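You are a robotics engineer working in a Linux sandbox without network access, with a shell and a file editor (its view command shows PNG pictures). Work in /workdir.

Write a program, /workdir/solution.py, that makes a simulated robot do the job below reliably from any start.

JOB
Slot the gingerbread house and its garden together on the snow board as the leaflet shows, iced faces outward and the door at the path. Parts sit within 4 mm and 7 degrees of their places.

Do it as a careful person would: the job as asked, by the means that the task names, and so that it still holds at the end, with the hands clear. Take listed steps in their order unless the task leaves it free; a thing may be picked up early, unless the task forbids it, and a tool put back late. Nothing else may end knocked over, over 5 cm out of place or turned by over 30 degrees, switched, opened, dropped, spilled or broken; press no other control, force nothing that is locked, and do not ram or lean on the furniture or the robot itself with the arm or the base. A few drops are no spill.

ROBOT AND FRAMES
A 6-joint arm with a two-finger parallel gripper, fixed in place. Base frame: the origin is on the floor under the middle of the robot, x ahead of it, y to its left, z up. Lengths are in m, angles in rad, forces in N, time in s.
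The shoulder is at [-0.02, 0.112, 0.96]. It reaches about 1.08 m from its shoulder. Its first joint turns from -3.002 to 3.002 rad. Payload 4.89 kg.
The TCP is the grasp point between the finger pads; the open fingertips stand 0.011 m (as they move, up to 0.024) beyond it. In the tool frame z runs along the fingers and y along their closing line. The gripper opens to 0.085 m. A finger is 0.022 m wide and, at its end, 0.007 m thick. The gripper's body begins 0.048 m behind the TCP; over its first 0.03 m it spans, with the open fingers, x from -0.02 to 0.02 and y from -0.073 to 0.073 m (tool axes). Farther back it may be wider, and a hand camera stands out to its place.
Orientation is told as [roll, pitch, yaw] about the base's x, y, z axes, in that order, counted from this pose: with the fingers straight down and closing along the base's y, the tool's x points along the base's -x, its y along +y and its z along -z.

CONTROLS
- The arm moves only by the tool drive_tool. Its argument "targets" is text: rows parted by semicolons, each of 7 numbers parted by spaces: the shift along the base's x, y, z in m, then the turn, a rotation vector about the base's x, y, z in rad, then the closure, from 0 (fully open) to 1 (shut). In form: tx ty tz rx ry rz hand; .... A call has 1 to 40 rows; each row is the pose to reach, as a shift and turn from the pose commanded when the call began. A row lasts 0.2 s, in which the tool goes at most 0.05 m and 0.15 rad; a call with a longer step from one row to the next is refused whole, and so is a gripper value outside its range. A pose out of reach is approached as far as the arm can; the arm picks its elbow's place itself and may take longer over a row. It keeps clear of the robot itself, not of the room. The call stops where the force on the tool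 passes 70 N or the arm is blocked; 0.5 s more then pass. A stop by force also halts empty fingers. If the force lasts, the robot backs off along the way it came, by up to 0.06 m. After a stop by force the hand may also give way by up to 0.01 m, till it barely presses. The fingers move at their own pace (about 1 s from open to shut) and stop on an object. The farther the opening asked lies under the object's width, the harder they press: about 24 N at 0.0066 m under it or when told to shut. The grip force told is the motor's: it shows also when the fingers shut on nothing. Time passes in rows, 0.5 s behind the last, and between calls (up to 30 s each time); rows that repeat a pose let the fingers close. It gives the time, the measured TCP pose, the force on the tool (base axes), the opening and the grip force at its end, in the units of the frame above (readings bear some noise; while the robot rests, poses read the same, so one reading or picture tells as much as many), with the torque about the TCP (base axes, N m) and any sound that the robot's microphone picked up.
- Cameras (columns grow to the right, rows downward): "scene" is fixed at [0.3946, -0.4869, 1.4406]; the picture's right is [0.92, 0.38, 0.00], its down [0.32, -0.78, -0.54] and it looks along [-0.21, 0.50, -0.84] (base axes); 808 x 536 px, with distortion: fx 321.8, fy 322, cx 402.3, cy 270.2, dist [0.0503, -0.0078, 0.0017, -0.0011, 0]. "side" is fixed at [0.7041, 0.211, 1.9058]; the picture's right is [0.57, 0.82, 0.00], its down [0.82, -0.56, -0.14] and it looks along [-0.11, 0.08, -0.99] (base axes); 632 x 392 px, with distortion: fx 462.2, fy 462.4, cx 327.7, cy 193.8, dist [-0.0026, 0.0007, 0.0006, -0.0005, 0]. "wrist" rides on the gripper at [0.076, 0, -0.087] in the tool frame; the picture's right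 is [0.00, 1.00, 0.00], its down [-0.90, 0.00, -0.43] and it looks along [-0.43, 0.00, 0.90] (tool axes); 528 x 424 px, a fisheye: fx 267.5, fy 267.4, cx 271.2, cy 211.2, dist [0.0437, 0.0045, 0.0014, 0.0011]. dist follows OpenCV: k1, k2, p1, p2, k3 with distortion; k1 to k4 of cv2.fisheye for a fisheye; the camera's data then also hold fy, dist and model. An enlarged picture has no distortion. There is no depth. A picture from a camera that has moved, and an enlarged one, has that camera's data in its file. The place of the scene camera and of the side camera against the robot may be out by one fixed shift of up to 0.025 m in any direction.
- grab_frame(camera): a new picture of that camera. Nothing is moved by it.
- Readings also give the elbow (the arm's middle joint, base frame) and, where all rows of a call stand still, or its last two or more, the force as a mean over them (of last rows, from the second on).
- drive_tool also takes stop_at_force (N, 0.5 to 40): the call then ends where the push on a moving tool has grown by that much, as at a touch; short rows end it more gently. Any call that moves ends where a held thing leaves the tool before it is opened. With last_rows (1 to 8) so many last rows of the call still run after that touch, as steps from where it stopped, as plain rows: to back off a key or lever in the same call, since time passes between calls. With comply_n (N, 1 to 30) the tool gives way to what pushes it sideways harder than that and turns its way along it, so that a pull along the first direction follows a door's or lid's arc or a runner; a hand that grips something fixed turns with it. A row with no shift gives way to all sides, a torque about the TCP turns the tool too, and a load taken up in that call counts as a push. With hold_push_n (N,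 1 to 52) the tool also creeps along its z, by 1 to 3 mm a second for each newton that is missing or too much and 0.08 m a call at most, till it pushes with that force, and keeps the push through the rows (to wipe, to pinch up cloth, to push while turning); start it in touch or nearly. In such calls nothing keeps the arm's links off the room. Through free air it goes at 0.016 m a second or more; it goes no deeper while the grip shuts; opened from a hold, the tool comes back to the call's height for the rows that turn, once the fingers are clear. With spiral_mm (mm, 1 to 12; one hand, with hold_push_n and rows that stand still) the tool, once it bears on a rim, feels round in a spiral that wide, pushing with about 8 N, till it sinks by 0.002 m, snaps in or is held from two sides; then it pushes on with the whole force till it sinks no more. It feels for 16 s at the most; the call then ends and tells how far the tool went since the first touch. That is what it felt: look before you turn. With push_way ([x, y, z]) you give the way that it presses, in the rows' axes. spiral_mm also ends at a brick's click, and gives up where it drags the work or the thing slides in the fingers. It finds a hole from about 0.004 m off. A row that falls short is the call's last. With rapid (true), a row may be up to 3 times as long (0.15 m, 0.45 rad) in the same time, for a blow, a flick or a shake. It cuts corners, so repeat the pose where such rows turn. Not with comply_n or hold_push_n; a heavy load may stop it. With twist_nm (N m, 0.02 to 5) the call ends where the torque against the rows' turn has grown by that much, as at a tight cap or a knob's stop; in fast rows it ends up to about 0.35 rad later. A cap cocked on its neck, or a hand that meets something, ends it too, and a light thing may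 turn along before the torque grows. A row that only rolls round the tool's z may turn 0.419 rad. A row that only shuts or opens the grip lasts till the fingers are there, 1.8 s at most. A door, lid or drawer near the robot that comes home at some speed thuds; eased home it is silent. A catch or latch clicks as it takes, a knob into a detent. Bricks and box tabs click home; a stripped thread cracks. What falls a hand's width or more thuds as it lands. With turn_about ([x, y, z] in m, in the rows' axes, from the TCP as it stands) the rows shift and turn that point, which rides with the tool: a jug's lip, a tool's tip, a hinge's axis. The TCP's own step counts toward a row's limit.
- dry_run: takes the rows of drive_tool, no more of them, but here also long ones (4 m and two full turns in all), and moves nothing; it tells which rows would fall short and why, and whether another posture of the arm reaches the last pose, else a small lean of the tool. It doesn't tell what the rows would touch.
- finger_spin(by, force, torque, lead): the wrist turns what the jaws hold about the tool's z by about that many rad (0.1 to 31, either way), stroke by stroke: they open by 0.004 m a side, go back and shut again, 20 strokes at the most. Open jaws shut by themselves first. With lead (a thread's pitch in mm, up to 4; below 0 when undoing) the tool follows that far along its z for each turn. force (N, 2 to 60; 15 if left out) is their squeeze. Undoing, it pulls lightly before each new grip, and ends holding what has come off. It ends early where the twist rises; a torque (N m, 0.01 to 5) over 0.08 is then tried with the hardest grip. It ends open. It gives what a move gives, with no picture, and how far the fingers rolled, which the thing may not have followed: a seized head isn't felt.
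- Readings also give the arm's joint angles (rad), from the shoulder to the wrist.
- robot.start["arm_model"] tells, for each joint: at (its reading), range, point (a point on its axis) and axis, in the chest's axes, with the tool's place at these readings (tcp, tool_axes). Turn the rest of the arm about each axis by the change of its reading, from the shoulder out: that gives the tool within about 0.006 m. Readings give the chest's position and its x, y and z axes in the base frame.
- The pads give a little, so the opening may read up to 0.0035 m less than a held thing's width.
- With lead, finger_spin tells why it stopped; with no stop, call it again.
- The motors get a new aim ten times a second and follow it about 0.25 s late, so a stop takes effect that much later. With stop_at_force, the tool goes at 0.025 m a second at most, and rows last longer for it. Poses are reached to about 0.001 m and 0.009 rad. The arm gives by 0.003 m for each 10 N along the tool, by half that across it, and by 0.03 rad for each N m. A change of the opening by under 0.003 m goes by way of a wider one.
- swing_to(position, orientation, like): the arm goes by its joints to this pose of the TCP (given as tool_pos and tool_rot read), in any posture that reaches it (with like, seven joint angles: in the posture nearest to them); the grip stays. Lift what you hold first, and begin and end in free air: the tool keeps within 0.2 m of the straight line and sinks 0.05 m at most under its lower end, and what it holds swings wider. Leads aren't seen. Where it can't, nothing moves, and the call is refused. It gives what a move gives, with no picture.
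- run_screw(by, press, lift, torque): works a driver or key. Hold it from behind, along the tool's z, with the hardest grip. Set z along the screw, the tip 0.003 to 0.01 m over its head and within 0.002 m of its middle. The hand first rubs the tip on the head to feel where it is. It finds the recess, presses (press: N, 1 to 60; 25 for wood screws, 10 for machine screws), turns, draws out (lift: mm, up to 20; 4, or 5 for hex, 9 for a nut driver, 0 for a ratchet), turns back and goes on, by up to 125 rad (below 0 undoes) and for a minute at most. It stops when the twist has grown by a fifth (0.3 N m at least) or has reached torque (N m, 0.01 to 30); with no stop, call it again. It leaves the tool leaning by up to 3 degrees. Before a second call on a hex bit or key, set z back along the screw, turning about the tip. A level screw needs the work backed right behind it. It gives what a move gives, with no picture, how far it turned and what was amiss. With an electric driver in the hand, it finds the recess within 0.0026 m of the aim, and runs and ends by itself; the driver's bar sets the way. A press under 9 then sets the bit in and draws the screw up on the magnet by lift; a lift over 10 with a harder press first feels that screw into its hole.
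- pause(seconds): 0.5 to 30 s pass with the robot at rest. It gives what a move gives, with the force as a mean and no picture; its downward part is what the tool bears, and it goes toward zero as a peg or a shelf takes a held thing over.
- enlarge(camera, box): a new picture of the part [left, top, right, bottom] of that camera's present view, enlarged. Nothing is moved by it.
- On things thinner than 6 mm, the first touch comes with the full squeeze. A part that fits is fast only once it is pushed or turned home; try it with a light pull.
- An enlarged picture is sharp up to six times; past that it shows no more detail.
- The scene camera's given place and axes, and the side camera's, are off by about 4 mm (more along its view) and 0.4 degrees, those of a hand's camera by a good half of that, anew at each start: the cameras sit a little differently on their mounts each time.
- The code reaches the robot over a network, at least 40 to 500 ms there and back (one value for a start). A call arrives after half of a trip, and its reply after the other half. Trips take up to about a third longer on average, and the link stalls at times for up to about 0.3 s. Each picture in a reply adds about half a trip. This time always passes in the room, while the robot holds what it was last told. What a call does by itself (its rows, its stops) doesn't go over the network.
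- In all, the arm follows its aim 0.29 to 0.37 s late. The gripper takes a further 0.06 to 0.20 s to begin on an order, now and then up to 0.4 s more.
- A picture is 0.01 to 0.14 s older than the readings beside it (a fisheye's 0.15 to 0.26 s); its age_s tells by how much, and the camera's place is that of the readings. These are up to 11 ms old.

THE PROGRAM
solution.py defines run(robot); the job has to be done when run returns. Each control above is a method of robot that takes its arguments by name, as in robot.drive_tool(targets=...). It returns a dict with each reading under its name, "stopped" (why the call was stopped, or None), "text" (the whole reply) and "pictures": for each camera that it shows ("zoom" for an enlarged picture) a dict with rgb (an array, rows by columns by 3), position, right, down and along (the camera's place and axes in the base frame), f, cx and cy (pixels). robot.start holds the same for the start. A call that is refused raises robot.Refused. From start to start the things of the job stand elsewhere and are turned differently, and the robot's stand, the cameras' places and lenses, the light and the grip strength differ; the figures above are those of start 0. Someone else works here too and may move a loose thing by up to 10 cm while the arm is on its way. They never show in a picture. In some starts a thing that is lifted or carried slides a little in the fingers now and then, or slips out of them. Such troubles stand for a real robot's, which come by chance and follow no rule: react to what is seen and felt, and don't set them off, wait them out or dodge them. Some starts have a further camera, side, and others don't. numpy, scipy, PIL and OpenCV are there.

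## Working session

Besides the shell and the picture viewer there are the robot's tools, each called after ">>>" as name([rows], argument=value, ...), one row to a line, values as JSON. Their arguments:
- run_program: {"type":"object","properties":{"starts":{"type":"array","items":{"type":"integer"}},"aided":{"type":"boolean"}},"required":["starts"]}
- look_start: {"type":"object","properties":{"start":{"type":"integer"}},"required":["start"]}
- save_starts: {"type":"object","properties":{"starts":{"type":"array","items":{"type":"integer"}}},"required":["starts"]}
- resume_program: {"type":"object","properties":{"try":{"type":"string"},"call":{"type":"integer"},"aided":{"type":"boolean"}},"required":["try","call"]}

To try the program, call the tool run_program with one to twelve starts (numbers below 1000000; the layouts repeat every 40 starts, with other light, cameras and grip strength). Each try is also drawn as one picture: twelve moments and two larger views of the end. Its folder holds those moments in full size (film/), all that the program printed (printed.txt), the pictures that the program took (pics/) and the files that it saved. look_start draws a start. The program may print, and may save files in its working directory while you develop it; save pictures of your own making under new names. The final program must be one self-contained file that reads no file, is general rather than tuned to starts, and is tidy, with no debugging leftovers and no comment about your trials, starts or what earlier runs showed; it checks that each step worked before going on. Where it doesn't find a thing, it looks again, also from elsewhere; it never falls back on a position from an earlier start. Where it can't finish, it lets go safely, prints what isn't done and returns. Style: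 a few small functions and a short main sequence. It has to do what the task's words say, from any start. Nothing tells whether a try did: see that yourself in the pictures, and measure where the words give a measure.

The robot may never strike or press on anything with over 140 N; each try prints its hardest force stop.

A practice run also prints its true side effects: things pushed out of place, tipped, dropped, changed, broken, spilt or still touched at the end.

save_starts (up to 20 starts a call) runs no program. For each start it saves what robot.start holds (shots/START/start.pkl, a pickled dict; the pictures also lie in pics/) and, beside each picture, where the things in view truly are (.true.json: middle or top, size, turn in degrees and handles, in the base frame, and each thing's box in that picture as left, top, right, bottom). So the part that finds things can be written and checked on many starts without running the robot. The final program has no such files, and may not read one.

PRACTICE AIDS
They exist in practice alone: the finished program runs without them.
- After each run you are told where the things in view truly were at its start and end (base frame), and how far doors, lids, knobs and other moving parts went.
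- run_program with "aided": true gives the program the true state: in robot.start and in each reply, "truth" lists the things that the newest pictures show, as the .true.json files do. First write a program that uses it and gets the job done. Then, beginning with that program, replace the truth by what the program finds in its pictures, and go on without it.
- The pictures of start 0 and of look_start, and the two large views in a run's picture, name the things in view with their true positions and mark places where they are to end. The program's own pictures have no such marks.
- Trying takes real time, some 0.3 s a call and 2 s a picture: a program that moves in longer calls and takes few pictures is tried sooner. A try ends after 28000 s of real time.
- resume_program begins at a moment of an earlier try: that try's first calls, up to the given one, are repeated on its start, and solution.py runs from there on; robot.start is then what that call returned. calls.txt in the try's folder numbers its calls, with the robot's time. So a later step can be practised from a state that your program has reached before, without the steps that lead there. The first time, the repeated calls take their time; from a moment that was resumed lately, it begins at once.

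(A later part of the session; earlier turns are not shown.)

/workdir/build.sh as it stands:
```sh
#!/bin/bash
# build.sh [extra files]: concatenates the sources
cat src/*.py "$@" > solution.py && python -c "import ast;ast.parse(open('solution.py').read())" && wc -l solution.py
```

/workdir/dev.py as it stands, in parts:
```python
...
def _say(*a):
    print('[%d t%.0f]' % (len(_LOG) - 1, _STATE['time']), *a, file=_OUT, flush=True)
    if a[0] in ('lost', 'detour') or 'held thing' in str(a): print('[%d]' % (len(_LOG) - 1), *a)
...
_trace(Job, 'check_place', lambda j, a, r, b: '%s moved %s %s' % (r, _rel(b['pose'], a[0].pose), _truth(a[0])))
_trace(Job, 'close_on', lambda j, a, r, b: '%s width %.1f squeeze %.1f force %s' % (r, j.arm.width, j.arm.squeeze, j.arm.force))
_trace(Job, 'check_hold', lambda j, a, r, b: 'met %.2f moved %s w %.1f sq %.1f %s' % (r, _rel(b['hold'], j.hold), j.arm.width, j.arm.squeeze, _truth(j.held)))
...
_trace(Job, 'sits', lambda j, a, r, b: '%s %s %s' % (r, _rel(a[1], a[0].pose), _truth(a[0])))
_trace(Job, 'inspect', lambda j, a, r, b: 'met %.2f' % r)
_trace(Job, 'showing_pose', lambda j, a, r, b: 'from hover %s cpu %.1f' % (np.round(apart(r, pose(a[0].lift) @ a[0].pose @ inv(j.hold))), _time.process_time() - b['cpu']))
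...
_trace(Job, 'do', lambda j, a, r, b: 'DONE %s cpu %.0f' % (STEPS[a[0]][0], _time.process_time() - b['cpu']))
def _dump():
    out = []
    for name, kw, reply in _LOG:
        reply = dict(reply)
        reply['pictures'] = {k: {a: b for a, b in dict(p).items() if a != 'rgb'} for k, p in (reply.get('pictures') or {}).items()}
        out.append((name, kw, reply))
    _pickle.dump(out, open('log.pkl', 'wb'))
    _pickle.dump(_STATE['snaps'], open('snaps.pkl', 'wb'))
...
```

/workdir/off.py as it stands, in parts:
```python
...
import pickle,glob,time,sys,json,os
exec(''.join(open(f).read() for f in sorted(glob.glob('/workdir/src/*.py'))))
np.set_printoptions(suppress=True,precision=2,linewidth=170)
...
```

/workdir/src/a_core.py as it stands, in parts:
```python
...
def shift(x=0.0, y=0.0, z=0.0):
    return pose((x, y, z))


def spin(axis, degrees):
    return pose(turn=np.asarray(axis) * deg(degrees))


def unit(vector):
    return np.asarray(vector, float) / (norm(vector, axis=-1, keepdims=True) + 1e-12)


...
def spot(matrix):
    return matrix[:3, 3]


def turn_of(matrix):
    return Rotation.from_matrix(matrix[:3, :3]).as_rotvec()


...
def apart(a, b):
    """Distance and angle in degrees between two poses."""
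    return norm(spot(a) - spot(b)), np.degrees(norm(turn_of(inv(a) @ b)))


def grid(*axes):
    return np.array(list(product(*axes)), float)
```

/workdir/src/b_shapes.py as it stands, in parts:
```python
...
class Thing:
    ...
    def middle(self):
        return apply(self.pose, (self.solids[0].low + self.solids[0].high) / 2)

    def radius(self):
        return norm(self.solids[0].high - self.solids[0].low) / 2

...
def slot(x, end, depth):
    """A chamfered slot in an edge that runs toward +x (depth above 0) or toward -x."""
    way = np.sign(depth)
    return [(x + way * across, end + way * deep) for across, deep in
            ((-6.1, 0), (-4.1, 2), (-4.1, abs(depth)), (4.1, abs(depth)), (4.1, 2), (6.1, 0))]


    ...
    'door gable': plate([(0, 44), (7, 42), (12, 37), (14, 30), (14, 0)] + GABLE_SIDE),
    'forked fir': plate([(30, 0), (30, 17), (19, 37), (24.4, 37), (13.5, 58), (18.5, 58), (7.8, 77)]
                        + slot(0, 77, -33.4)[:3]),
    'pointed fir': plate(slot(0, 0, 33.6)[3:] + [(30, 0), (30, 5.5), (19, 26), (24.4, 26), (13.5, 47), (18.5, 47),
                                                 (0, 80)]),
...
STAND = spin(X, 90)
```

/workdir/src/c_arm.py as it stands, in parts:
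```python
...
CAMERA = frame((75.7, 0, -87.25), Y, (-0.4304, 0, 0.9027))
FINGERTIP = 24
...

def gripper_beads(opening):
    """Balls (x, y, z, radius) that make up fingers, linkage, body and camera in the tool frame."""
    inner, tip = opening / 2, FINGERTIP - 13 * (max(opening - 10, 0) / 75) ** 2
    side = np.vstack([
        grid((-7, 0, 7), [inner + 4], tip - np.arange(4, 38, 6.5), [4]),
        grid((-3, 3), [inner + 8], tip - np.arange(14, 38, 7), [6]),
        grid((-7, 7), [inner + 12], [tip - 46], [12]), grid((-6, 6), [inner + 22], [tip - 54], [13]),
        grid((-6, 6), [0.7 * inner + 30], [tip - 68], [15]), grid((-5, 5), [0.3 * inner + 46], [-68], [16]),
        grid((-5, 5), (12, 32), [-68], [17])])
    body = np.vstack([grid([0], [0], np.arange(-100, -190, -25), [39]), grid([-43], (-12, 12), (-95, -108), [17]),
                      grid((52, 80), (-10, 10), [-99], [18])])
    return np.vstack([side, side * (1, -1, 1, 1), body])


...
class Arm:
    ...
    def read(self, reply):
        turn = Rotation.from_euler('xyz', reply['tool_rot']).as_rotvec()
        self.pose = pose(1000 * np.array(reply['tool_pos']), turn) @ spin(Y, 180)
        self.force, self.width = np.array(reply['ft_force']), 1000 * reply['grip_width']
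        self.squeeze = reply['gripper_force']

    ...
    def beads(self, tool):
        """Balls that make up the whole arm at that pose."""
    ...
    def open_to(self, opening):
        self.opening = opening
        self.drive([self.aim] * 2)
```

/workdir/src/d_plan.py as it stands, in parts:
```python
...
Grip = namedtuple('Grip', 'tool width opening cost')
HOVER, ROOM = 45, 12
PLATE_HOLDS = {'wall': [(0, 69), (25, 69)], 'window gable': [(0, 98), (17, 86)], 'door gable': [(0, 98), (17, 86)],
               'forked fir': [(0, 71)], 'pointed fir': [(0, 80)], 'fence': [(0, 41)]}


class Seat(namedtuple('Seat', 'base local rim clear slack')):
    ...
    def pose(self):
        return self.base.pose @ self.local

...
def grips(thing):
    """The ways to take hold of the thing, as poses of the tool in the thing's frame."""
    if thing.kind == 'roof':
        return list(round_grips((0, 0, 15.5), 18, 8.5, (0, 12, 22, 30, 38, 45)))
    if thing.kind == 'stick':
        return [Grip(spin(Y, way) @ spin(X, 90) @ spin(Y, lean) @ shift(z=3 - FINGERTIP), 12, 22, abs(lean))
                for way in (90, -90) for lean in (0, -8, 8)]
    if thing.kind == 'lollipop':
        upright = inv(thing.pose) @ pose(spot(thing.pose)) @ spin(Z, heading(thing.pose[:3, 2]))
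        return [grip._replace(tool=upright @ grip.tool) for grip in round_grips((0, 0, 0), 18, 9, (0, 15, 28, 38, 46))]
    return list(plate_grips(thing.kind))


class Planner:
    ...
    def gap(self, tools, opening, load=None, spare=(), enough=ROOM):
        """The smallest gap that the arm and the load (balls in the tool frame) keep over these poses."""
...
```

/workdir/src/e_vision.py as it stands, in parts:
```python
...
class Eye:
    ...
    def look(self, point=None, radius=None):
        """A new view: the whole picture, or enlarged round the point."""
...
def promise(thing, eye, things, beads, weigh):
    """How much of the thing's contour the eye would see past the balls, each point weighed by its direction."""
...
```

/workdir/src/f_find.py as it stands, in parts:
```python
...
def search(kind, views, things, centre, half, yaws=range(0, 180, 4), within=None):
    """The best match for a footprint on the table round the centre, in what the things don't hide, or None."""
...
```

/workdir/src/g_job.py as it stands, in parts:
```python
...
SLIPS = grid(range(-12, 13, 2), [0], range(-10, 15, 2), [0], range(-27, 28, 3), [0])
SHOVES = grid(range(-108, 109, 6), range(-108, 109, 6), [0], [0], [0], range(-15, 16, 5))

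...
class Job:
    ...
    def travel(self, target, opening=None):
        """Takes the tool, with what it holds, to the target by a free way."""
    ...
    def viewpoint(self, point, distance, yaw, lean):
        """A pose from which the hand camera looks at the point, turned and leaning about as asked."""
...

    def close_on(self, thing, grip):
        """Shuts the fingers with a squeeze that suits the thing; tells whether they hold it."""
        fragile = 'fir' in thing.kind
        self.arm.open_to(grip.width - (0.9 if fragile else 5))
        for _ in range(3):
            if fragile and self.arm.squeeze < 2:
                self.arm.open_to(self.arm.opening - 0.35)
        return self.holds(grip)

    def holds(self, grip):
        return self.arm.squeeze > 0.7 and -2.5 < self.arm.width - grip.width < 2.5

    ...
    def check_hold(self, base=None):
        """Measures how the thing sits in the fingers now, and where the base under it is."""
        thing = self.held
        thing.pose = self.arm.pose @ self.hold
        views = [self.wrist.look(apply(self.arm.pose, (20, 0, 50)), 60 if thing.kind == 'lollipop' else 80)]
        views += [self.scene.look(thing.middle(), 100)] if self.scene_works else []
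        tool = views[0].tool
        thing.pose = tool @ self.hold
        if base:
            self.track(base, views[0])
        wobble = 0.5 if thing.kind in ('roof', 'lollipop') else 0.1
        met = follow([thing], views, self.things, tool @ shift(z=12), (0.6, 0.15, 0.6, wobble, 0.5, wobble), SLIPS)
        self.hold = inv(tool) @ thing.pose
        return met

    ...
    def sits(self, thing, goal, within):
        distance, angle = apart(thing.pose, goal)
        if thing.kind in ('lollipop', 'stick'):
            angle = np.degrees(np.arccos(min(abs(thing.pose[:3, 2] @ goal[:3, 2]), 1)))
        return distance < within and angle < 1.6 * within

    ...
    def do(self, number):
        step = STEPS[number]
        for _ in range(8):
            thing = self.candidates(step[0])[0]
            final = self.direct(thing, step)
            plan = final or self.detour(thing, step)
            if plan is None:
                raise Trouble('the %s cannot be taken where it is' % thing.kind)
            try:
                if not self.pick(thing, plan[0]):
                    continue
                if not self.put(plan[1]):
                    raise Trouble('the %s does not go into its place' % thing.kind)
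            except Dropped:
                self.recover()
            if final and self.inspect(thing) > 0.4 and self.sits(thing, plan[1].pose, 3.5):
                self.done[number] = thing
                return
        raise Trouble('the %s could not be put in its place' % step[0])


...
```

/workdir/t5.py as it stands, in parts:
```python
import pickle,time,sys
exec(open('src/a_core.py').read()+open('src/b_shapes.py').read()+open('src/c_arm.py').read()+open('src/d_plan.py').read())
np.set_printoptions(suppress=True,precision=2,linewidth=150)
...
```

View /workdir/tmp_m.png

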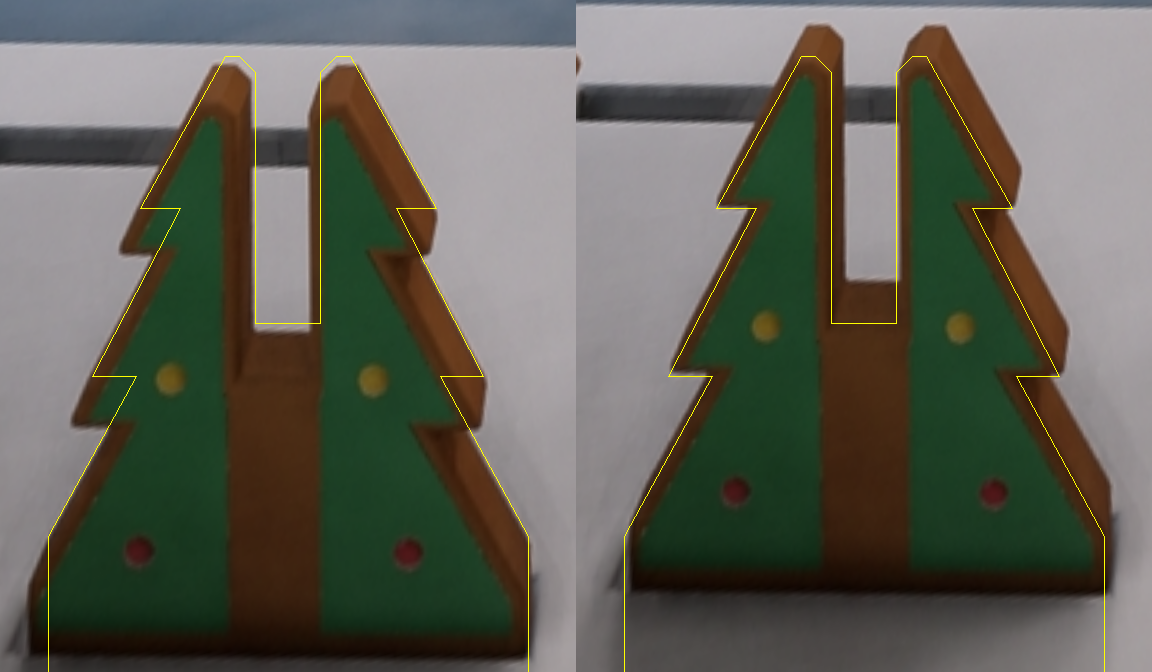

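```bash
cd /workdir && cat > ed.py <<'E'
def sub(f,a,b):
    f='/workdir/src/'+f+'.py'
    s=open(f).read(); assert s.count(a)==1,(f,a,s.count(a)); open(f,'w').write(s.replace(a,b))
def redo(f,name,text):
    """replaces the function or method of that name"""
    import re
    f='/workdir/src/'+f+'.py'; s=open(f).read()
    m=re.findall(r'^( *)def %s\('%name,s,re.M); assert len(m)==1,(name,m)
    start=re.search(r'^ *def %s\('%name,s,re.M).start()
    end=re.search(r'\n\n+ {0,%d}\S|\n*\Z'%len(m[0]),s[start:]).start()+start
    open(f,'w').write(s[:start]+text.strip('\n')+s[end:])
E
python - <<'E'
from ed import *
sub('b_shapes',"(19, 37), (24.4, 37), (13.5, 58), (18.5, 58), (7.8, 77)]\n                        + slot(0, 77, -33.4)[:3]","(19.2, 37), (24.8, 37), (13.7, 58), (18.9, 58), (7.8, 77)]\n                        + slot(0, 77, -33.8)[:3]")
sub('b_shapes',"(19, 26), (24.4, 26), (13.5, 47), (18.5, 47),","(19.2, 26), (24.8, 26), (13.7, 47), (18.9, 47),")
sub('c_arm','''def gripper_beads(opening):''','''def fingertip(opening):
    """How far the fingers' ends stand beyond the TCP."""
    return FINGERTIP - 13 * (max(opening - 10, 0) / 75) ** 2


def gripper_beads(opening):''')
sub('c_arm',"inner, tip = opening / 2, FINGERTIP - 13 * (max(opening - 10, 0) / 75) ** 2","inner, tip = opening / 2, fingertip(opening)")
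sub('d_plan',"""               'forked fir': [(0, 71)], 'pointed fir': [(0, 80)], 'fence': [(0, 41)]}
""","""               'fence': [(0, 41)]}
FIR_BRANCHES = {'forked fir': 58, 'pointed fir': 47}
""")
sub('d_plan',"""    if thing.kind == 'lollipop':
        upright""","""    if thing.kind in FIR_BRANCHES:
        return [Grip(shift(0, FIR_BRANCHES[thing.kind]) @ STAND @ spin(Z, way) @ spin(Y, lean)
                     @ shift(z=9 - abs(lean) / 8 - fingertip(38)), 38, 48, abs(lean) / 3)
                for way in (90, -90) for lean in (0, 10, -10, 20, -20)]
    if thing.kind == 'lollipop':
        upright""")
redo('g_job','close_on','''
    def close_on(self, thing, grip):
        """Shuts the fingers, gently on the brittle firs; tells whether they hold the thing."""
        self.arm.open_to(grip.width - (3.5 if thing.kind in FIR_BRANCHES else 5))
        return self.holds(grip)
''')
redo('g_job','inspect','''
    def inspect(self, thing, goal):
        """Tells whether the thing sits at the goal; in doubt it is looked at from up to three sides."""
        options = [self.viewpoint(thing.middle(), 230, yaw, lean) for yaw in range(0, 360, 45) for lean in (0, -20)]
        options = [tool for tool in options if self.planner.gap([tool], 85) >= ROOM]
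        sights = np.array([unit(spot(tool @ CAMERA) - thing.middle()) for tool in options])
        values = (0.3 + abs(sights @ goal[:3, 2])) * [
            promise(thing, spot(tool @ CAMERA), self.things, self.arm.beads(tool), lambda way: 1)
            * (1 - apart(tool, self.arm.aim)[1] / 500) for tool in options]
        views = []
        for _ in range(3):
            best, thing.pose = np.argmax(values), goal
            values *= 1 - sights @ sights[best]
            self.travel(options[best], 85)
            views.append(self.wrist.look(thing.middle(), thing.radius() + 40))
            about = pose(thing.middle(), turn_of(goal))
            if follow([thing], views, self.things, about, (1, 1, 1, 2, 1, 1), JOLTS) > 0.5 and self.sits(thing, goal, 3):
                return True
        return False
''')
sub('g_job',"SHOVES = ","JOLTS = grid(range(-8, 9, 2), range(-8, 9, 2), (-3, 0, 3), (-6, 0, 6), [0], range(-15, 16, 3))\nSHOVES = ")
sub('g_job',"if final and self.inspect(thing) > 0.4 and self.sits(thing, plan[1].pose, 3.5):","if final and self.inspect(thing, plan[1].pose):")
sub('g_job',"wobble = 0.5 if thing.kind in ('roof', 'lollipop') else 0.1","wobble = 0.5 if self.grip.width > 15 else 0.1")
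E
sed -i "s/_trace(Job, 'inspect', lambda j, a, r, b: 'met %.2f' % r)/_trace(Job, 'inspect', lambda j, a, r, b: '%s' % r)/" dev.py
python - <<'E'
s=open('/workdir/dev.py').read()
s=s.replace("def _dump():","""_follow = follow
def follow(group, views, *a, **k):
    met = _follow(group, views, *a, **k)
    if met < 0.6: _say('follow', group[0].kind, 'met %.2f' % met, len(views))
    return met
def _dump():""")
open('/workdir/dev.py','w').write(s)
E
./build.sh dev.py
```

```text
1435 solution.py
```

>>> run_program(starts=[0,1,7,4], aided=true)

```text
start 0: the program ran to its end; ended at 741 s after 368 calls; force stops 0; side effects: none; picture: runs/016_start0/film.png
truly, at the start (base frame, m): gingerbread side wall middle [0.69, 0.536, 0.782], turned -90.0 degrees; gingerbread door gable middle [0.74, 0.537, 0.801], turned -90.0 degrees; gingerbread roof panel middle [0.587, 0.762, 0.752], turned 35.0 degrees; gingerbread fence middle [0.59, 0.536, 0.767], turned -90.0 degrees; forked fir half middle [0.64, 0.536, 0.783], turned -90.0 degrees; red lollipop middle [0.504, 0.516, 0.746], turned 148.0 degrees; gingerbread side wall middle [0.679, 0.067, 0.782], turned -86.0 degrees; gingerbread window gable middle [0.729, 0.07, 0.801], turned -86.0 degrees; gingerbread roof panel middle [0.678, -0.165, 0.752], turned 33.0 degrees; gingerbread fence middle [0.58, 0.06, 0.767], turned -86.0 degrees; pointed fir half middle [0.63, 0.063, 0.785], turned -86.0 degrees; red lollipop middle [0.652, -0.027, 0.746], turned -152.0 degrees; peppermint stick middle [0.559, -0.127, 0.754], turned -13.0 degrees; grooved snow board middle [0.64, 0.3, 0.748], turned -90.0 degrees; biscuit rack middle [0.665, 0.536, 0.748], turned -90.0 degrees
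truly, at the end (base frame, m): gingerbread side wall middle [0.674, 0.364, 0.782], turned 180.0 degrees; gingerbread door gable middle [0.626, 0.323, 0.812], turned -90.0 degrees; gingerbread roof panel middle [0.674, 0.366, 0.841], turned 90.0 degrees; gingerbread fence middle [0.558, 0.398, 0.767], turned -90.0 degrees; forked fir half middle [0.63, 0.203, 0.783], turned -90.0 degrees; red lollipop middle [0.557, 0.349, 0.773], turned 148.0 degrees; gingerbread side wall middle [0.674, 0.28, 0.782], turned 0.0 degrees; gingerbread window gable middle [0.721, 0.323, 0.812], turned 90.0 degrees; gingerbread roof panel middle [0.674, 0.279, 0.841], turned -90.0 degrees; gingerbread fence middle [0.558, 0.247, 0.767], turned -90.0 degrees; pointed fir half middle [0.63, 0.202, 0.796], turned 0.0 degrees; red lollipop middle [0.557, 0.298, 0.772], turned 166.0 degrees; peppermint stick middle [0.674, 0.322, 0.874], turned 90.0 degrees; grooved snow board middle [0.64, 0.3, 0.748], turned -90.0 degrees; biscuit rack middle [0.654, 0.065, 0.748], turned -86.0 degrees; biscuit rack middle [0.665, 0.536, 0.748], turned -90.0 degrees

start 1: the program ran to its end; ended at 797 s after 502 calls; force stops 0; side effects: cottage lolly0 is still touched; picture: runs/016_start1/film.png
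truly, at the start (base frame, m): gingerbread side wall middle [0.763, 0.533, 0.782], turned -94.0 degrees; gingerbread door gable middle [0.813, 0.53, 0.801], turned -94.0 degrees; gingerbread roof panel middle [0.706, 0.734, 0.752], turned -20.0 degrees; gingerbread fence middle [0.664, 0.54, 0.767], turned -94.0 degrees; forked fir half middle [0.714, 0.537, 0.783], turned -94.0 degrees; red lollipop middle [0.626, 0.578, 0.746], turned 33.0 degrees; gingerbread side wall middle [0.655, 0.063, 0.782], turned -86.0 degrees; gingerbread window gable middle [0.705, 0.067, 0.801], turned -86.0 degrees; gingerbread roof panel middle [0.788, -0.132, 0.752], turned -77.0 degrees; gingerbread fence middle [0.555, 0.056, 0.767], turned -86.0 degrees; pointed fir half middle [0.605, 0.06, 0.785], turned -86.0 degrees; red lollipop middle [0.672, -0.079, 0.746], turned -156.0 degrees; peppermint stick middle [0.531, -0.099, 0.754], turned -12.0 degrees
truly, at the end (base frame, m): gingerbread side wall middle [0.724, 0.372, 0.786], turned -180.0 degrees; gingerbread door gable middle [0.677, 0.341, 0.827], turned -90.0 degrees; gingerbread roof panel middle [0.723, 0.392, 0.843], turned 90.0 degrees; gingerbread fence middle [0.664, 0.54, 0.767], turned -94.0 degrees; forked fir half middle [0.68, 0.204, 0.783], turned -90.0 degrees; red lollipop middle [0.61, 0.345, 0.796], turned -14.0 degrees; gingerbread side wall middle [0.724, 0.28, 0.782], turned 0.0 degrees; gingerbread window gable middle [0.771, 0.341, 0.827], turned 90.0 degrees; gingerbread roof panel middle [0.724, 0.308, 0.868], turned -90.0 degrees; gingerbread fence middle [0.555, 0.056, 0.767], turned -86.0 degrees; pointed fir half middle [0.68, 0.203, 0.796], turned 0.0 degrees; red lollipop middle [0.672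, -0.079, 0.746], turned -156.0 degrees; peppermint stick middle [0.717, 0.451, 0.746], turned -94.0 degrees; grooved snow board middle [0.69, 0.3, 0.748], turned -90.0 degrees; biscuit rack middle [0.739, 0.535, 0.748], turned -94.0 degrees; biscuit rack middle [0.63, 0.062, 0.748], turned -86.0 degrees
Stopped: the lollipop does not go into its place

start 7: the program ran to its end; ended at 874 s after 500 calls; force stops 0; side effects: cottage lolly1 is still touched; picture: runs/016_start7/film.png
truly, at the start (base frame, m): gingerbread side wall middle [0.667, 0.434, 0.782], turned -91.0 degrees; gingerbread door gable middle [0.717, 0.433, 0.801], turned -91.0 degrees; gingerbread roof panel middle [0.508, 0.634, 0.752], turned -135.0 degrees; gingerbread fence middle [0.567, 0.435, 0.767], turned -91.0 degrees; forked fir half middle [0.617, 0.434, 0.783], turned -91.0 degrees; red lollipop middle [0.432, 0.319, 0.746], turned 55.0 degrees; gingerbread side wall middle [0.62, -0.09, 0.782], turned -93.0 degrees; gingerbread window gable middle [0.67, -0.092, 0.801], turned -93.0 degrees; gingerbread roof panel middle [0.738, -0.316, 0.752], turned -51.0 degrees; gingerbread fence middle [0.52, -0.086, 0.767], turned -93.0 degrees; pointed fir half middle [0.57, -0.088, 0.785], turned -93.0 degrees; red lollipop middle [0.453, -0.121, 0.746], turned -34.0 degrees; peppermint stick middle [0.503, -0.271, 0.754], turned -16.0 degrees; biscuit rack middle [0.595, -0.089, 0.748], turned -93.0 degrees; wooden rest middle [0.503, -0.271, 0.747], turned -17.0 degrees; grooved snow board middle [0.59, 0.15, 0.748], turned -90.0 degrees
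truly, at the end (base frame, m): gingerbread side wall middle [0.624, 0.214, 0.782], turned -180.0 degrees; gingerbread door gable middle [0.577, 0.173, 0.812], turned -90.0 degrees; gingerbread roof panel middle [0.624, 0.217, 0.841], turned 90.0 degrees; gingerbread fence middle [0.567, 0.435, 0.767], turned -91.0 degrees; forked fir half middle [0.58, 0.053, 0.783], turned -90.0 degrees; red lollipop middle [0.509, 0.2, 0.772], turned 60.0 degrees; gingerbread side wall middle [0.624, 0.13, 0.782], turned 0.0 degrees; gingerbread window gable middle [0.671, 0.173, 0.812], turned 90.0 degrees; gingerbread roof panel middle [0.624, 0.129, 0.841], turned -90.0 degrees; gingerbread fence middle [0.52, -0.086, 0.767], turned -93.0 degrees; pointed fir half middle [0.58, 0.053, 0.796], turned 180.0 degrees; red lollipop middle [0.51, 0.136, 0.798], turned 179.0 degrees; peppermint stick middle [0.624, 0.173, 0.874], turned -90.0 degrees; grooved snow board middle [0.59, 0.15, 0.748], turned -90.0 degrees; biscuit rack middle [0.595, -0.089, 0.748], turned -93.0 degrees; biscuit rack middle [0.642, 0.434, 0.748], turned -91.0 degrees
Stopped: the lollipop does not go into its place

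start 4: the program ran to its end; ended at 810 s after 437 calls; force stops 0; side effects: none; picture: runs/016_start4/film.png
truly, at the start (base frame, m): gingerbread side wall middle [0.733, 0.587, 0.782], turned -85.0 degrees; gingerbread door gable middle [0.783, 0.591, 0.801], turned -85.0 degrees; gingerbread roof panel middle [0.741, 0.798, 0.752], turned 123.0 degrees; gingerbread fence middle [0.634, 0.578, 0.767], turned -85.0 degrees; forked fir half middle [0.683, 0.583, 0.783], turned -85.0 degrees; red lollipop middle [0.888, 0.597, 0.746], turned -113.0 degrees; gingerbread side wall middle [0.685, 0.112, 0.782], turned -92.0 degrees; gingerbread window gable middle [0.735, 0.11, 0.801], turned -92.0 degrees; gingerbread roof panel middle [0.958, -0.049, 0.752], turned 141.0 degrees; gingerbread fence middle [0.585, 0.115, 0.767], turned -92.0 degrees; pointed fir half middle [0.635, 0.113, 0.785], turned -92.0 degrees; red lollipop middle [0.575, 0.443, 0.746], turned 167.0 degrees; peppermint stick middle [0.655, -0.042, 0.754], turned 32.0 degrees; wooden rest middle [0.655, -0.042, 0.747], turned 32.0 degrees; biscuit rack middle [0.66, 0.112, 0.748], turned -92.0 degrees
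truly, at the end (base frame, m): gingerbread side wall middle [0.774, 0.414, 0.782], turned -180.0 degrees; gingerbread door gable middle [0.727, 0.372, 0.812], turned -90.0 degrees; gingerbread roof panel middle [0.774, 0.416, 0.841], turned 90.0 degrees; gingerbread fence middle [0.658, 0.447, 0.767], turned -90.0 degrees; forked fir half middle [0.73, 0.253, 0.783], turned -90.0 degrees; red lollipop middle [0.657, 0.398, 0.772], turned 179.0 degrees; gingerbread side wall middle [0.774, 0.33, 0.782], turned 0.0 degrees; gingerbread window gable middle [0.821, 0.372, 0.812], turned 90.0 degrees; gingerbread roof panel middle [0.773, 0.328, 0.841], turned -90.0 degrees; gingerbread fence middle [0.658, 0.297, 0.767], turned -90.0 degrees; pointed fir half middle [0.73, 0.254, 0.796], turned 180.0 degrees; red lollipop middle [0.658, 0.347, 0.773], turned 165.0 degrees; peppermint stick middle [0.775, 0.372, 0.874], turned 90.0 degrees; grooved snow board middle [0.74, 0.35, 0.748], turned -90.0 degrees; biscuit rack middle [0.66, 0.112, 0.748], turned -92.0 degrees; biscuit rack middle [0.708, 0.585, 0.748], turned -85.0 degrees
```

```bash
cd /workdir && for s in 0 4; do echo == $s; sed -n '/DONE stick/,$p' runs/016_start$s/trace.txt | cut -c1-170; done
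```

```text
== 0
[218 t464] do DONE stick cpu 4
[218 t464] direct forked fir [640.2 536.2 783.4] yaw -89.7: lean 0>0 cpu 0.1
[220 t468] check_place True moved [-0.26  0.    0.05] [-0.16 -0.04  0.02] belief-true [0.2 0.5 0.4] tilt 0
[224 t476] close_on True width 37.8 squeeze 6.8 force [-0.3 -0.1  0.7]
[225 t478] showing_pose from hover [0. 0.] cpu 0.6
[228 t484] check_hold met 0.86 moved [-0.39  0.27  0.08] [-0.2  -0.03 -0.23] w 37.8 sq 7.4 belief-true [ 0.7 -0.1  0.1] tilt 0
[234 t496] lower True at [-0.06  7.42  0.94] [-0.26  0.15 -0.11] dF [ 0.8 -0.7  0.3]
[235 t499] lower True at [-0.27  0.12 -0.41] [-0.15  0.15 -0.12] dF [0.  0.7 0.7]
[237 t499] check_hold met 0.81 moved [0.07 0.14 0.13] [-0.03 -0.1   0.13] w 37.8 sq 7.0 belief-true [ 0.4  0.8 -0.4] tilt 0
[237 t499] sits True [-0.31  0.3  -0.15] [-0.19  0.11 -0.05] belief-true [ 0.4  0.8 -0.4] tilt 0
[241 t506] sits True [-0.17  0.51  0.81] [-1.45  0.14  0.01] belief-true [0.3 0.7 0.8] tilt 0
[241 t506] inspect True
[241 t506] do DONE forked fir cpu 4
[241 t506] direct pointed fir [629.8  63.6 784.9] yaw -86.1: lean 0>0 cpu 0.1
[243 t510] check_place True moved [-0.23  0.   -0.21] [0.06 0.   0.04] belief-true [-0.1  0.9 -0.1] tilt 0
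[248 t519] close_on True width 37.5 squeeze 8.6 force [-0.2  1.   0.1]
[249 t521] showing_pose from hover [171.   0.] cpu 0.4
[252 t526] check_hold met 0.80 moved [-0.18  0.22 -0.45] [ 0.23  0.29 -0.12] w 37.5 sq 8.0 belief-true [ 0.2  1.2 -0.5] tilt 0
[255 t530] check_hold met 0.81 moved [-0.08 -0.03 -0.01] [-0.06 -0.04 -0.09] w 37.5 sq 8.4 belief-true [ 0.2  1.3 -0.3] tilt 0
[261 t544] lower True at [-0.5  28.78  0.04] [-0.    0.2   0.08] dF [0.  1.9 0.3]
[262 t548] lower True at [ 0.   -0.32  0.24] [-0.    0.2   0.08] dF [-0.1 -0.7  1. ]
[264 t548] check_hold met 0.70 moved [0.02 0.23 0.06] [0.05 0.01 0.02] w 37.5 sq 8.4 belief-true [-0.6  0.3 -0.4] tilt 0
[264 t548] sits True [-0.36 -0.21  0.23] [0.05 0.24 0.12] belief-true [-0.6  0.3 -0.4] tilt 0
[268 t555] sits True [-0.46 -0.08  0.09] [-0.13 -0.03 -0.01] belief-true [-0.6  1.5 -0.3] tilt 0
[268 t555] inspect True
[268 t555] do DONE pointed fir cpu 4
[268 t555] direct lollipop [513.7 532.2 749.3] yaw 58.3: lean 28>51 cpu 1.1
[270 t562] check_place True moved [ 0.78  0.59 -0.17] [-0.09 -0.02  0.  ] belief-true [-0.3  1.1 -1.2] tilt 81
[275 t572] close_on True width 18.0 squeeze 11.4 force [ 0.3  0.3 -0.1]
[276 t574] showing_pose from hover [71. 45.] cpu 0.4
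[279 t579] check_hold met 0.73 moved [-0.65  0.07  0.38] [0.03 0.4  0.09] w 18.0 sq 11.4 belief-true [0.6 0.3 0.2] tilt 3
[282 t584] follow lollipop met 0.44 2
[282 t584] check_hold met 0.44 moved [0.05 0.02 0.16] [-0.1  -0.02  0.02] w 18.0 sq 11.5 belief-true [0.3 0.5 0.6] tilt 2
[288 t595] lower True at [-0.7   0.29  7.32] [ 0.03  0.09 -0.05] dF [ 0.7 -0.6  0.1]
[289 t597] lower True at [-0.72  0.38  1.08] [ 0.03 -0.14 -0.05] dF [0.3 0.3 2.7]
[291 t597] follow lollipop met 0.45 2
[291 t597] check_hold met 0.45 moved [ 0.03  0.02 -0.05] [-0.06  0.    0.02] w 18.0 sq 11.4 belief-true [-0.8  0.2  1.3] tilt 1
[291 t597] sits True [-0.42  0.6   1.01] [-0.04 -0.13  0.13] belief-true [-0.8  0.2  1.3] tilt 1
[295 t606] sits True [ 0.3   0.74 -0.03] [ 0. -0. -0.] belief-true [ 0.4  0.9 -0.8] tilt 1
[295 t606] inspect True
[295 t606] do DONE lollipop cpu 5
[295 t606] direct lollipop [667.8 -36.8 749.4] yaw -32.3: lean 28>51 cpu 1.0
[297 t612] check_place True moved [0.85 0.38 0.16] [-0.59 -2.62  0.06] belief-true [ 0.9 -0.1 -1.7] tilt 81
[302 t622] close_on True width 18.3 squeeze 13.5 force [0.4 0.6 5.1]
[303 t624] showing_pose from hover [69.  0.] cpu 0.3
[306 t630] check_hold met 0.78 moved [-0.55  0.15  0.25] [0.2  4.81 0.16] w 18.3 sq 13.3 belief-true [-0.6  0.7  0.7] tilt 4
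[309 t633] check_hold met 0.82 moved [-0.04  0.07 -0.09] [0.1  0.01 0.07] w 18.3 sq 14.1 belief-true [-0.5  1.1  0.1] tilt 1
[315 t645] lower True at [-0.2   0.01  8.23] [ 0.23 -0.03 -0.07] dF [-1.8 -0.7  0.2]
[316 t647] lower True at [0.22 0.24 0.51] [-0.01  0.03  0.01] dF [2.2 1.4 2.6]
[318 t647] check_hold met 0.81 moved [ 0.02 -0.01  0.24] [-0.06 -0.01 -0.01] w 18.3 sq 13.5 belief-true [-0.2  0.9  1.3] tilt 1
[318 t647] sits True [0.3  0.43 1.01] [-0.06 -0.02  0.05] belief-true [-0.2  0.9  1.3] tilt 1
[322 t656] sits True [-1.95  1.59 -1.14] [ 0. -0. -0.] belief-true [ 0.4  1.  -0.9] tilt 5
[322 t656] inspect True
[322 t656] do DONE lollipop cpu 5
[322 t656] direct fence [590.1 536.2 767.4] yaw -89.8: lean 0>0 cpu 0.1
[324 t660] check_place True moved [ 0.71  0.01 -0.13] [-0.07  0.06  0.  ] belief-true [ 0.2 -0.5  0.4] tilt 0
[327 t667] close_on True width 6.8 squeeze 21.3 force [-0.3  0.4 -0.6]
[328 t669] showing_pose from hover [70. 45.] cpu 0.3
[331 t672] check_hold met 0.88 moved [-0.39  0.38 -0.03] [-0.03 -0.04 -0.14] w 6.8 sq 21.4 belief-true [-0.1  0.7  0.5] tilt 1
[334 t677] check_hold met 0.84 moved [ 0.48  0.24 -0.05] [-0.01 -0.02  0.09] w 6.8 sq 21.0 belief-true [-0.   0.1  0.1] tilt 1
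[336 t683] lower True at [0.16 7.94 0.08] [-0.2   0.07 -0.13] dF [0.8 0.2 0. ]
[337 t686] lower True at [-0.33  0.64  0.13] [-0.15  0.07 -0.01] dF [-0.1  0.4  0.5]
[339 t686] check_hold met 0.77 moved [ 0.02  0.01 -0.04] [-0.01 -0.01  0.03] w 6.8 sq 21.9 belief-true [ 0.5 -0.5 -0.3] tilt 1
[339 t686] sits True [-0.36  0.41 -0.31] [-0.13  0.12 -0.05] belief-true [ 0.5 -0.5 -0.3] tilt 1
[343 t695] sits True [-1.    0.03  0.17] [ 0.08 -0.05  0.09] belief-true [-0.1  0.2  0.3] tilt 0
[343 t695] inspect True
[343 t695] do DONE fence cpu 4
[343 t695] direct fence [580.   60.4 767.3] yaw -86.1: lean 0>0 cpu 0.1
[345 t700] check_place True moved [0.82 0.01 0.13] [-0.09  0.03 -0.02] belief-true [-0.1 -0.4  0.3] tilt 0
[348 t707] close_on True width 7.0 squeeze 21.9 force [-0.2  0.3 -0.3]
[349 t709] showing_pose from hover [103.  45.] cpu 0.3
[352 t712] check_hold met 0.89 moved [ 0.03  0.43 -0.11] [-0.04 -0.06 -0.03] w 7.0 sq 21.2 belief-true [ 0.1 -0.   0.9] tilt 0
[355 t717] check_hold met 0.84 moved [-0.2   0.18 -0.07] [-0.01 -0.04 -0.07] w 7.0 sq 21.0 belief-true [-0.1  0.3  0.9] tilt 0
[361 t728] lower True at [-0.51  7.96  0.11] [-0.04 -0.06 -0.05] dF [0.6 0.7 1.4]
[362 t731] lower True at [-0.31  0.96  0.32] [-0.16 -0.06 -0.05] dF [-1.2 -0.1  1.1]
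[364 t731] check_hold met 0.82 moved [-0.07  0.01  0.02] [-0.02 -0.01  0.01] w 7.0 sq 21.2 belief-true [0.1 0.4 1. ] tilt 0
[364 t731] sits True [-0.59  0.7   0.15] [-0.12 -0.04 -0.1 ] belief-true [0.1 0.4 1. ] tilt 0
[368 t740] sits True [-0.8   0.05 -0.08] [ 0.11  0.14 -0.17] belief-true [0.2 0.6 0.3] tilt 0
[368 t740] inspect True
[368 t740] do DONE fence cpu 3
== 4
[247 t497] do DONE stick cpu 5
[247 t497] direct forked fir [683.7 582.9 783.4] yaw -85.3: lean 0>0 cpu 0.1
[250 t505] check_place True moved [-0.21  0.   -0.33] [-0.16 -0.02 -0.01] belief-true [1.2 0.1 0.4] tilt 0
[257 t515] close_on True width 37.7 squeeze 6.5 force [ 0.6  0.2 -0.6]
[258 t517] showing_pose from hover [0. 0.] cpu 0.6
[261 t523] check_hold met 0.82 moved [-0.05  0.08 -0.09] [0.05 0.32 0.12] w 37.7 sq 6.6 belief-true [1.2 0.1 0.5] tilt 0
[267 t533] lower True at [ 0.56  8.09 -0.3 ] [ 0.26 -0.19 -0.05] dF [-1.6  0.2  0.4]
[268 t535] lower True at [ 0.36  0.49 -0.2 ] [ 0.26 -0.19 -0.05] dF [ 1.2 -0.9 -1.4]
[270 t535] check_hold met 0.77 moved [-0.03  0.19  0.49] [-0.13  0.14  0.07] w 37.7 sq 7.3 belief-true [0.3 0.5 0.1] tilt 0
[270 t535] sits True [0.03 0.81 0.22] [ 0.13 -0.   -0.11] belief-true [0.3 0.5 0.1] tilt 0
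[274 t542] sits True [0.25 0.38 1.05] [-1.65 -0.18 -0.  ] belief-true [0.6 0.4 0.6] tilt 0
[274 t542] inspect True
[274 t542] do DONE forked fir cpu 4
[274 t542] direct pointed fir [635.  113.9 784.9] yaw -92.3: lean 0>0 cpu 0.0
[276 t546] check_place True moved [-0.05  0.   -0.09] [0.07 0.04 0.07] belief-true [ 0.1  1.  -0.1] tilt 0
[280 t552] close_on True width 37.7 squeeze 7.7 force [ 0.3 -0.5  0.3]
[281 t554] showing_pose from hover [0. 0.] cpu 0.3
[284 t559] check_hold met 0.84 moved [ 0.23  0.26 -0.2 ] [0.13 0.09 0.49] w 37.7 sq 7.4 belief-true [-0.1 -0.3  0.4] tilt 0
[290 t572] lower True at [ 0.05 30.    0.06] [ 0.03 -0.22 -0.2 ] dF [-0.5 -0.5 -1.1]
[291 t576] lower True at [ 0.45  0.3  -0.14] [ 0.03 -0.22 -0.2 ] dF [-0.3  1.1  0.1]
[293 t576] check_hold met 0.83 moved [-0.02 -0.06  0.03] [ 0.12 -0.09  0.12] w 37.7 sq 7.2 belief-true [ 0.3 -0.6  0.1] tilt 0
[293 t576] sits True [-0.1   0.33 -0.07] [ 0.06 -0.26 -0.12] belief-true [ 0.3 -0.6  0.1] tilt 0
[297 t583] sits True [ 0.33 -0.2   0.14] [ 0.16 -0.01  0.11] belief-true [-0.  -0.4 -0.4] tilt 0
[297 t583] inspect True
[297 t583] do DONE pointed fir cpu 4
[297 t583] direct lollipop [871.  603.8 749.4] yaw 156.8: lean 28>56 cpu 0.2
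[301 t597] check_place True moved [ 0.71  0.08 -0.06] [-0.4  -1.27 -0.51] belief-true [-0.4 -0.3 -1.1] tilt 81
[305 t604] close_on True width 18.1 squeeze 13.9 force [ 0.4 -0.1  1.8]
[306 t606] showing_pose from hover [70.  0.] cpu 0.3
[309 t612] check_hold met 0.78 moved [-0.02  0.36  0.39] [0.31 0.07 0.16] w 18.1 sq 13.8 belief-true [-0.8  1.2  0.2] tilt 2
[312 t615] check_hold met 0.85 moved [ 0.02  0.1  -0.  ] [-0.07  0.04  0.09] w 18.1 sq 14.6 belief-true [-0.1  1.7  0.5] tilt 2
[318 t625] lower True at [-0.46  0.83  7.9 ] [ 0.17 -0.06  0.22] dF [-0.9  0.4 -0.1]
[319 t627] lower True at [-0.55  0.16  0.6 ] [ 0.38 -0.05  0.25] dF [-1.3 -0.3  0.8]
[321 t627] check_hold met 0.82 moved [-0.02  0.07 -0.02] [0.02 0.04 0.07] w 18.1 sq 14.4 belief-true [-0.1  0.7  0.2] tilt 1
[321 t627] sits True [-0.39 -0.21  0.97] [ 0.33 -0.16  0.31] belief-true [-0.1  0.7  0.2] tilt 1
[325 t636] sits True [0.34 1.99 0.13] [ 0.  0. -0.] belief-true [-1.2  1.4  0.4] tilt 3
[325 t636] inspect True
[325 t636] do DONE lollipop cpu 6
[325 t636] direct lollipop [579.4 461.3 749.6] yaw 77.2: lean 28>52 cpu 1.2
[327 t640] check_place True moved [ 0.85  0.59 -0.05] [-0.01 -1.53 -0.53] belief-true [-0.1  0.9 -1.1] tilt 81
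[331 t648] close_on True width 18.0 squeeze 14.6 force [-0.6 -0.1  2.7]
[332 t650] showing_pose from hover [69.  0.] cpu 0.3
[335 t654] check_hold met 0.70 moved [ 0.04  0.44 -0.09] [-0.04  2.7   0.54] w 18.0 sq 14.0 belief-true [-0.1  0.7  0.5] tilt 2
[338 t657] check_hold met 0.61 moved [ 0.02 -0.   -0.03] [0.01 0.   0.  ] w 18.0 sq 14.0 belief-true [0.1 0.1 0.5] tilt 0
[344 t667] lower True at [-0.12 -0.06  7.6 ] [ 0.13 -0.03 -0.12] dF [-0.6  0.7 -1.8]
[345 t669] lower True at [-0.16 -0.2   0.97] [ 0.06 -0.26 -0.16] dF [0.8 0.  2.8]
[347 t669] check_hold met 0.62 moved [-0.03  0.01  0.01] [0.01 0.   0.02] w 18.0 sq 14.4 belief-true [0.4 0.9 1.4] tilt 1
[347 t669] sits True [-0.05 -0.23  1.17] [ 0.09 -0.31 -0.11] belief-true [0.4 0.9 1.4] tilt 1
[351 t677] sits True [ 0.53 -0.61  0.12] [-0.  0.  0.] belief-true [ 0.9  1.3 -0.6] tilt 2
[351 t677] inspect True
[351 t677] do DONE lollipop cpu 5
[351 t677] direct fence [634.1 579.  767.3] yaw -85.3: lean 0>0 cpu 0.1
[353 t680] check_place True moved [-0.37  0.01  0.55] [ 0.08 -0.01  0.03] belief-true [-0.5  1.3  0.4] tilt 0
[356 t686] close_on True width 6.4 squeeze 32.6 force [-0.4  0.5 -0.2]
[357 t688] showing_pose from hover [70. 45.] cpu 0.4
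[360 t692] check_hold met 0.71 moved [0.28 0.39 0.13] [ 0.   -0.04 -0.03] w 6.4 sq 32.5 belief-true [ 0.8  0.8 -0.2] tilt 0
[363 t696] check_hold met 0.90 moved [-0.    0.18  0.04] [ 0.03 -0.01 -0.08] w 6.4 sq 32.1 belief-true [ 0.3  0.7 -0. ] tilt 0
[369 t706] lower True at [ 0.01  8.45 -0.29] [ 0.04  0.11 -0.25] dF [-1.6  0.1  0.2]
[370 t708] lower True at [-0.29  0.85  0.41] [ 0.04  0.11 -0.25] dF [ 0.7 -1.  -0.3]
[372 t708] check_hold met 0.87 moved [0.23 0.   0.12] [-0.01 -0.03  0.05] w 6.4 sq 32.0 belief-true [-0.4  0.8  0.3] tilt 0
[372 t708] sits True [-0.29  1.01  0.34] [ 0.04  0.09 -0.25] belief-true [-0.4  0.8  0.3] tilt 0
[376 t717] sits True [-0.27  0.39 -0.67] [ 0.04  0.03 -0.04] belief-true [0.6 0.9 0.6] tilt 0
[376 t717] inspect True
[376 t717] do DONE fence cpu 3
[376 t717] direct fence [585.1 116.  767.3] yaw -92.2: lean 0>0 cpu 0.1
[378 t721] check_place True moved [-0.45  0.    0.28] [-0.03 -0.01  0.04] belief-true [-0.2  1.4  0.3] tilt 0
[383 t729] close_on True width 7.0 squeeze 18.4 force [-0.1  0.4 -0.7]
[384 t731] showing_pose from hover [70. 45.] cpu 0.3
[387 t734] check_hold met 0.90 moved [0.32 0.36 0.22] [-0.03 -0.04  0.09] w 7.0 sq 18.2 belief-true [0.7 0.9 0.7] tilt 0
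[390 t738] check_hold met 0.79 moved [0.2  0.41 0.09] [-0.02 -0.01  0.13] w 7.0 sq 17.1 belief-true [-0.5  0.7  0.3] tilt 0
[396 t748] lower False at [-0.09  9.85 -0.91] [-0.05 -0.05  0.28] dF [-1.8 -1.9  2.9]
[397 t749] showing_pose from hover [70. 45.] cpu 0.3
[400 t753] check_hold met 0.90 moved [0.01 0.22 0.07] [-0.02 -0.02 -0.06] w 7.0 sq 17.6 belief-true [-0.1  0.3  0.2] tilt 0
[403 t757] check_hold met 0.76 moved [0.04 0.1  0.1 ] [-0.05 -0.01  0.17] w 7.0 sq 17.6 belief-true [0.1 0.3 0.6] tilt 1
[405 t762] drive_tool STOPPED row 7: the force on the tool changed by as much a [] [0.1, 0.3, -0.4]
[405 t762] lower False at [ 0.09 10.06 -0.06] [-0.35  0.16 -0.01] dF [-0.2  0.4  0.4]
[406 t763] showing_pose from hover [70. 45.] cpu 0.4
[409 t766] check_hold met 0.91 moved [0.08 0.08 0.01] [-0.02 -0.   -0.03] w 7.0 sq 17.6 belief-true [0.  0.6 1.1] tilt 0
[412 t770] check_hold met 0.77 moved [0.03 0.11 0.06] [-0.05 -0.    0.17] w 7.0 sq 17.8 belief-true [-0.4  0.5  1.6] tilt 1
[417 t779] drive_tool STOPPED row 7: the force on the tool changed by as much a [] [-1.1, -0.1, 0.5]
[417 t779] lower False at [-0.17 10.44  0.27] [-0.02 -0.09 -0.1 ] dF [-1.1 -0.7  0.8]
[418 t780] showing_pose from hover [70. 45.] cpu 0.4
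[421 t784] check_hold met 0.89 moved [ 0.08  0.08 -0.01] [-0.02  0.   -0.03] w 7.0 sq 17.2 belief-true [0.7 1.2 0.8] tilt 1
[424 t788] check_hold met 0.83 moved [-0.01  0.06 -0.05] [0.   0.03 0.13] w 7.0 sq 17.1 belief-true [0.3 0.1 1.1] tilt 0
[430 t798] lower True at [-0.13  7.48 -0.81] [-0.1  -0.22  0.34] dF [ 0.2  0.6 -0.1]
[431 t800] lower True at [ 0.08  1.49 -1.11] [-0.1  -0.22  0.46] dF [-2.1 -1.   4.1]
[433 t800] check_hold met 0.80 moved [ 0.42 -0.35  0.05] [-0.01 -0.01  0.12] w 7.0 sq 17.2 belief-true [-0.4  0.3  1.4] tilt 0
[433 t800] sits True [ 0.38  1.11 -0.6 ] [-0.11 -0.26  0.43] belief-true [-0.4  0.3  1.4] tilt 0
[437 t810] sits True [-0.12  0.34 -0.66] [-0.04  0.   -0.18] belief-true [0.6 0.6 0.6] tilt 0
[437 t810] inspect True
[437 t810] do DONE fence cpu 9
```

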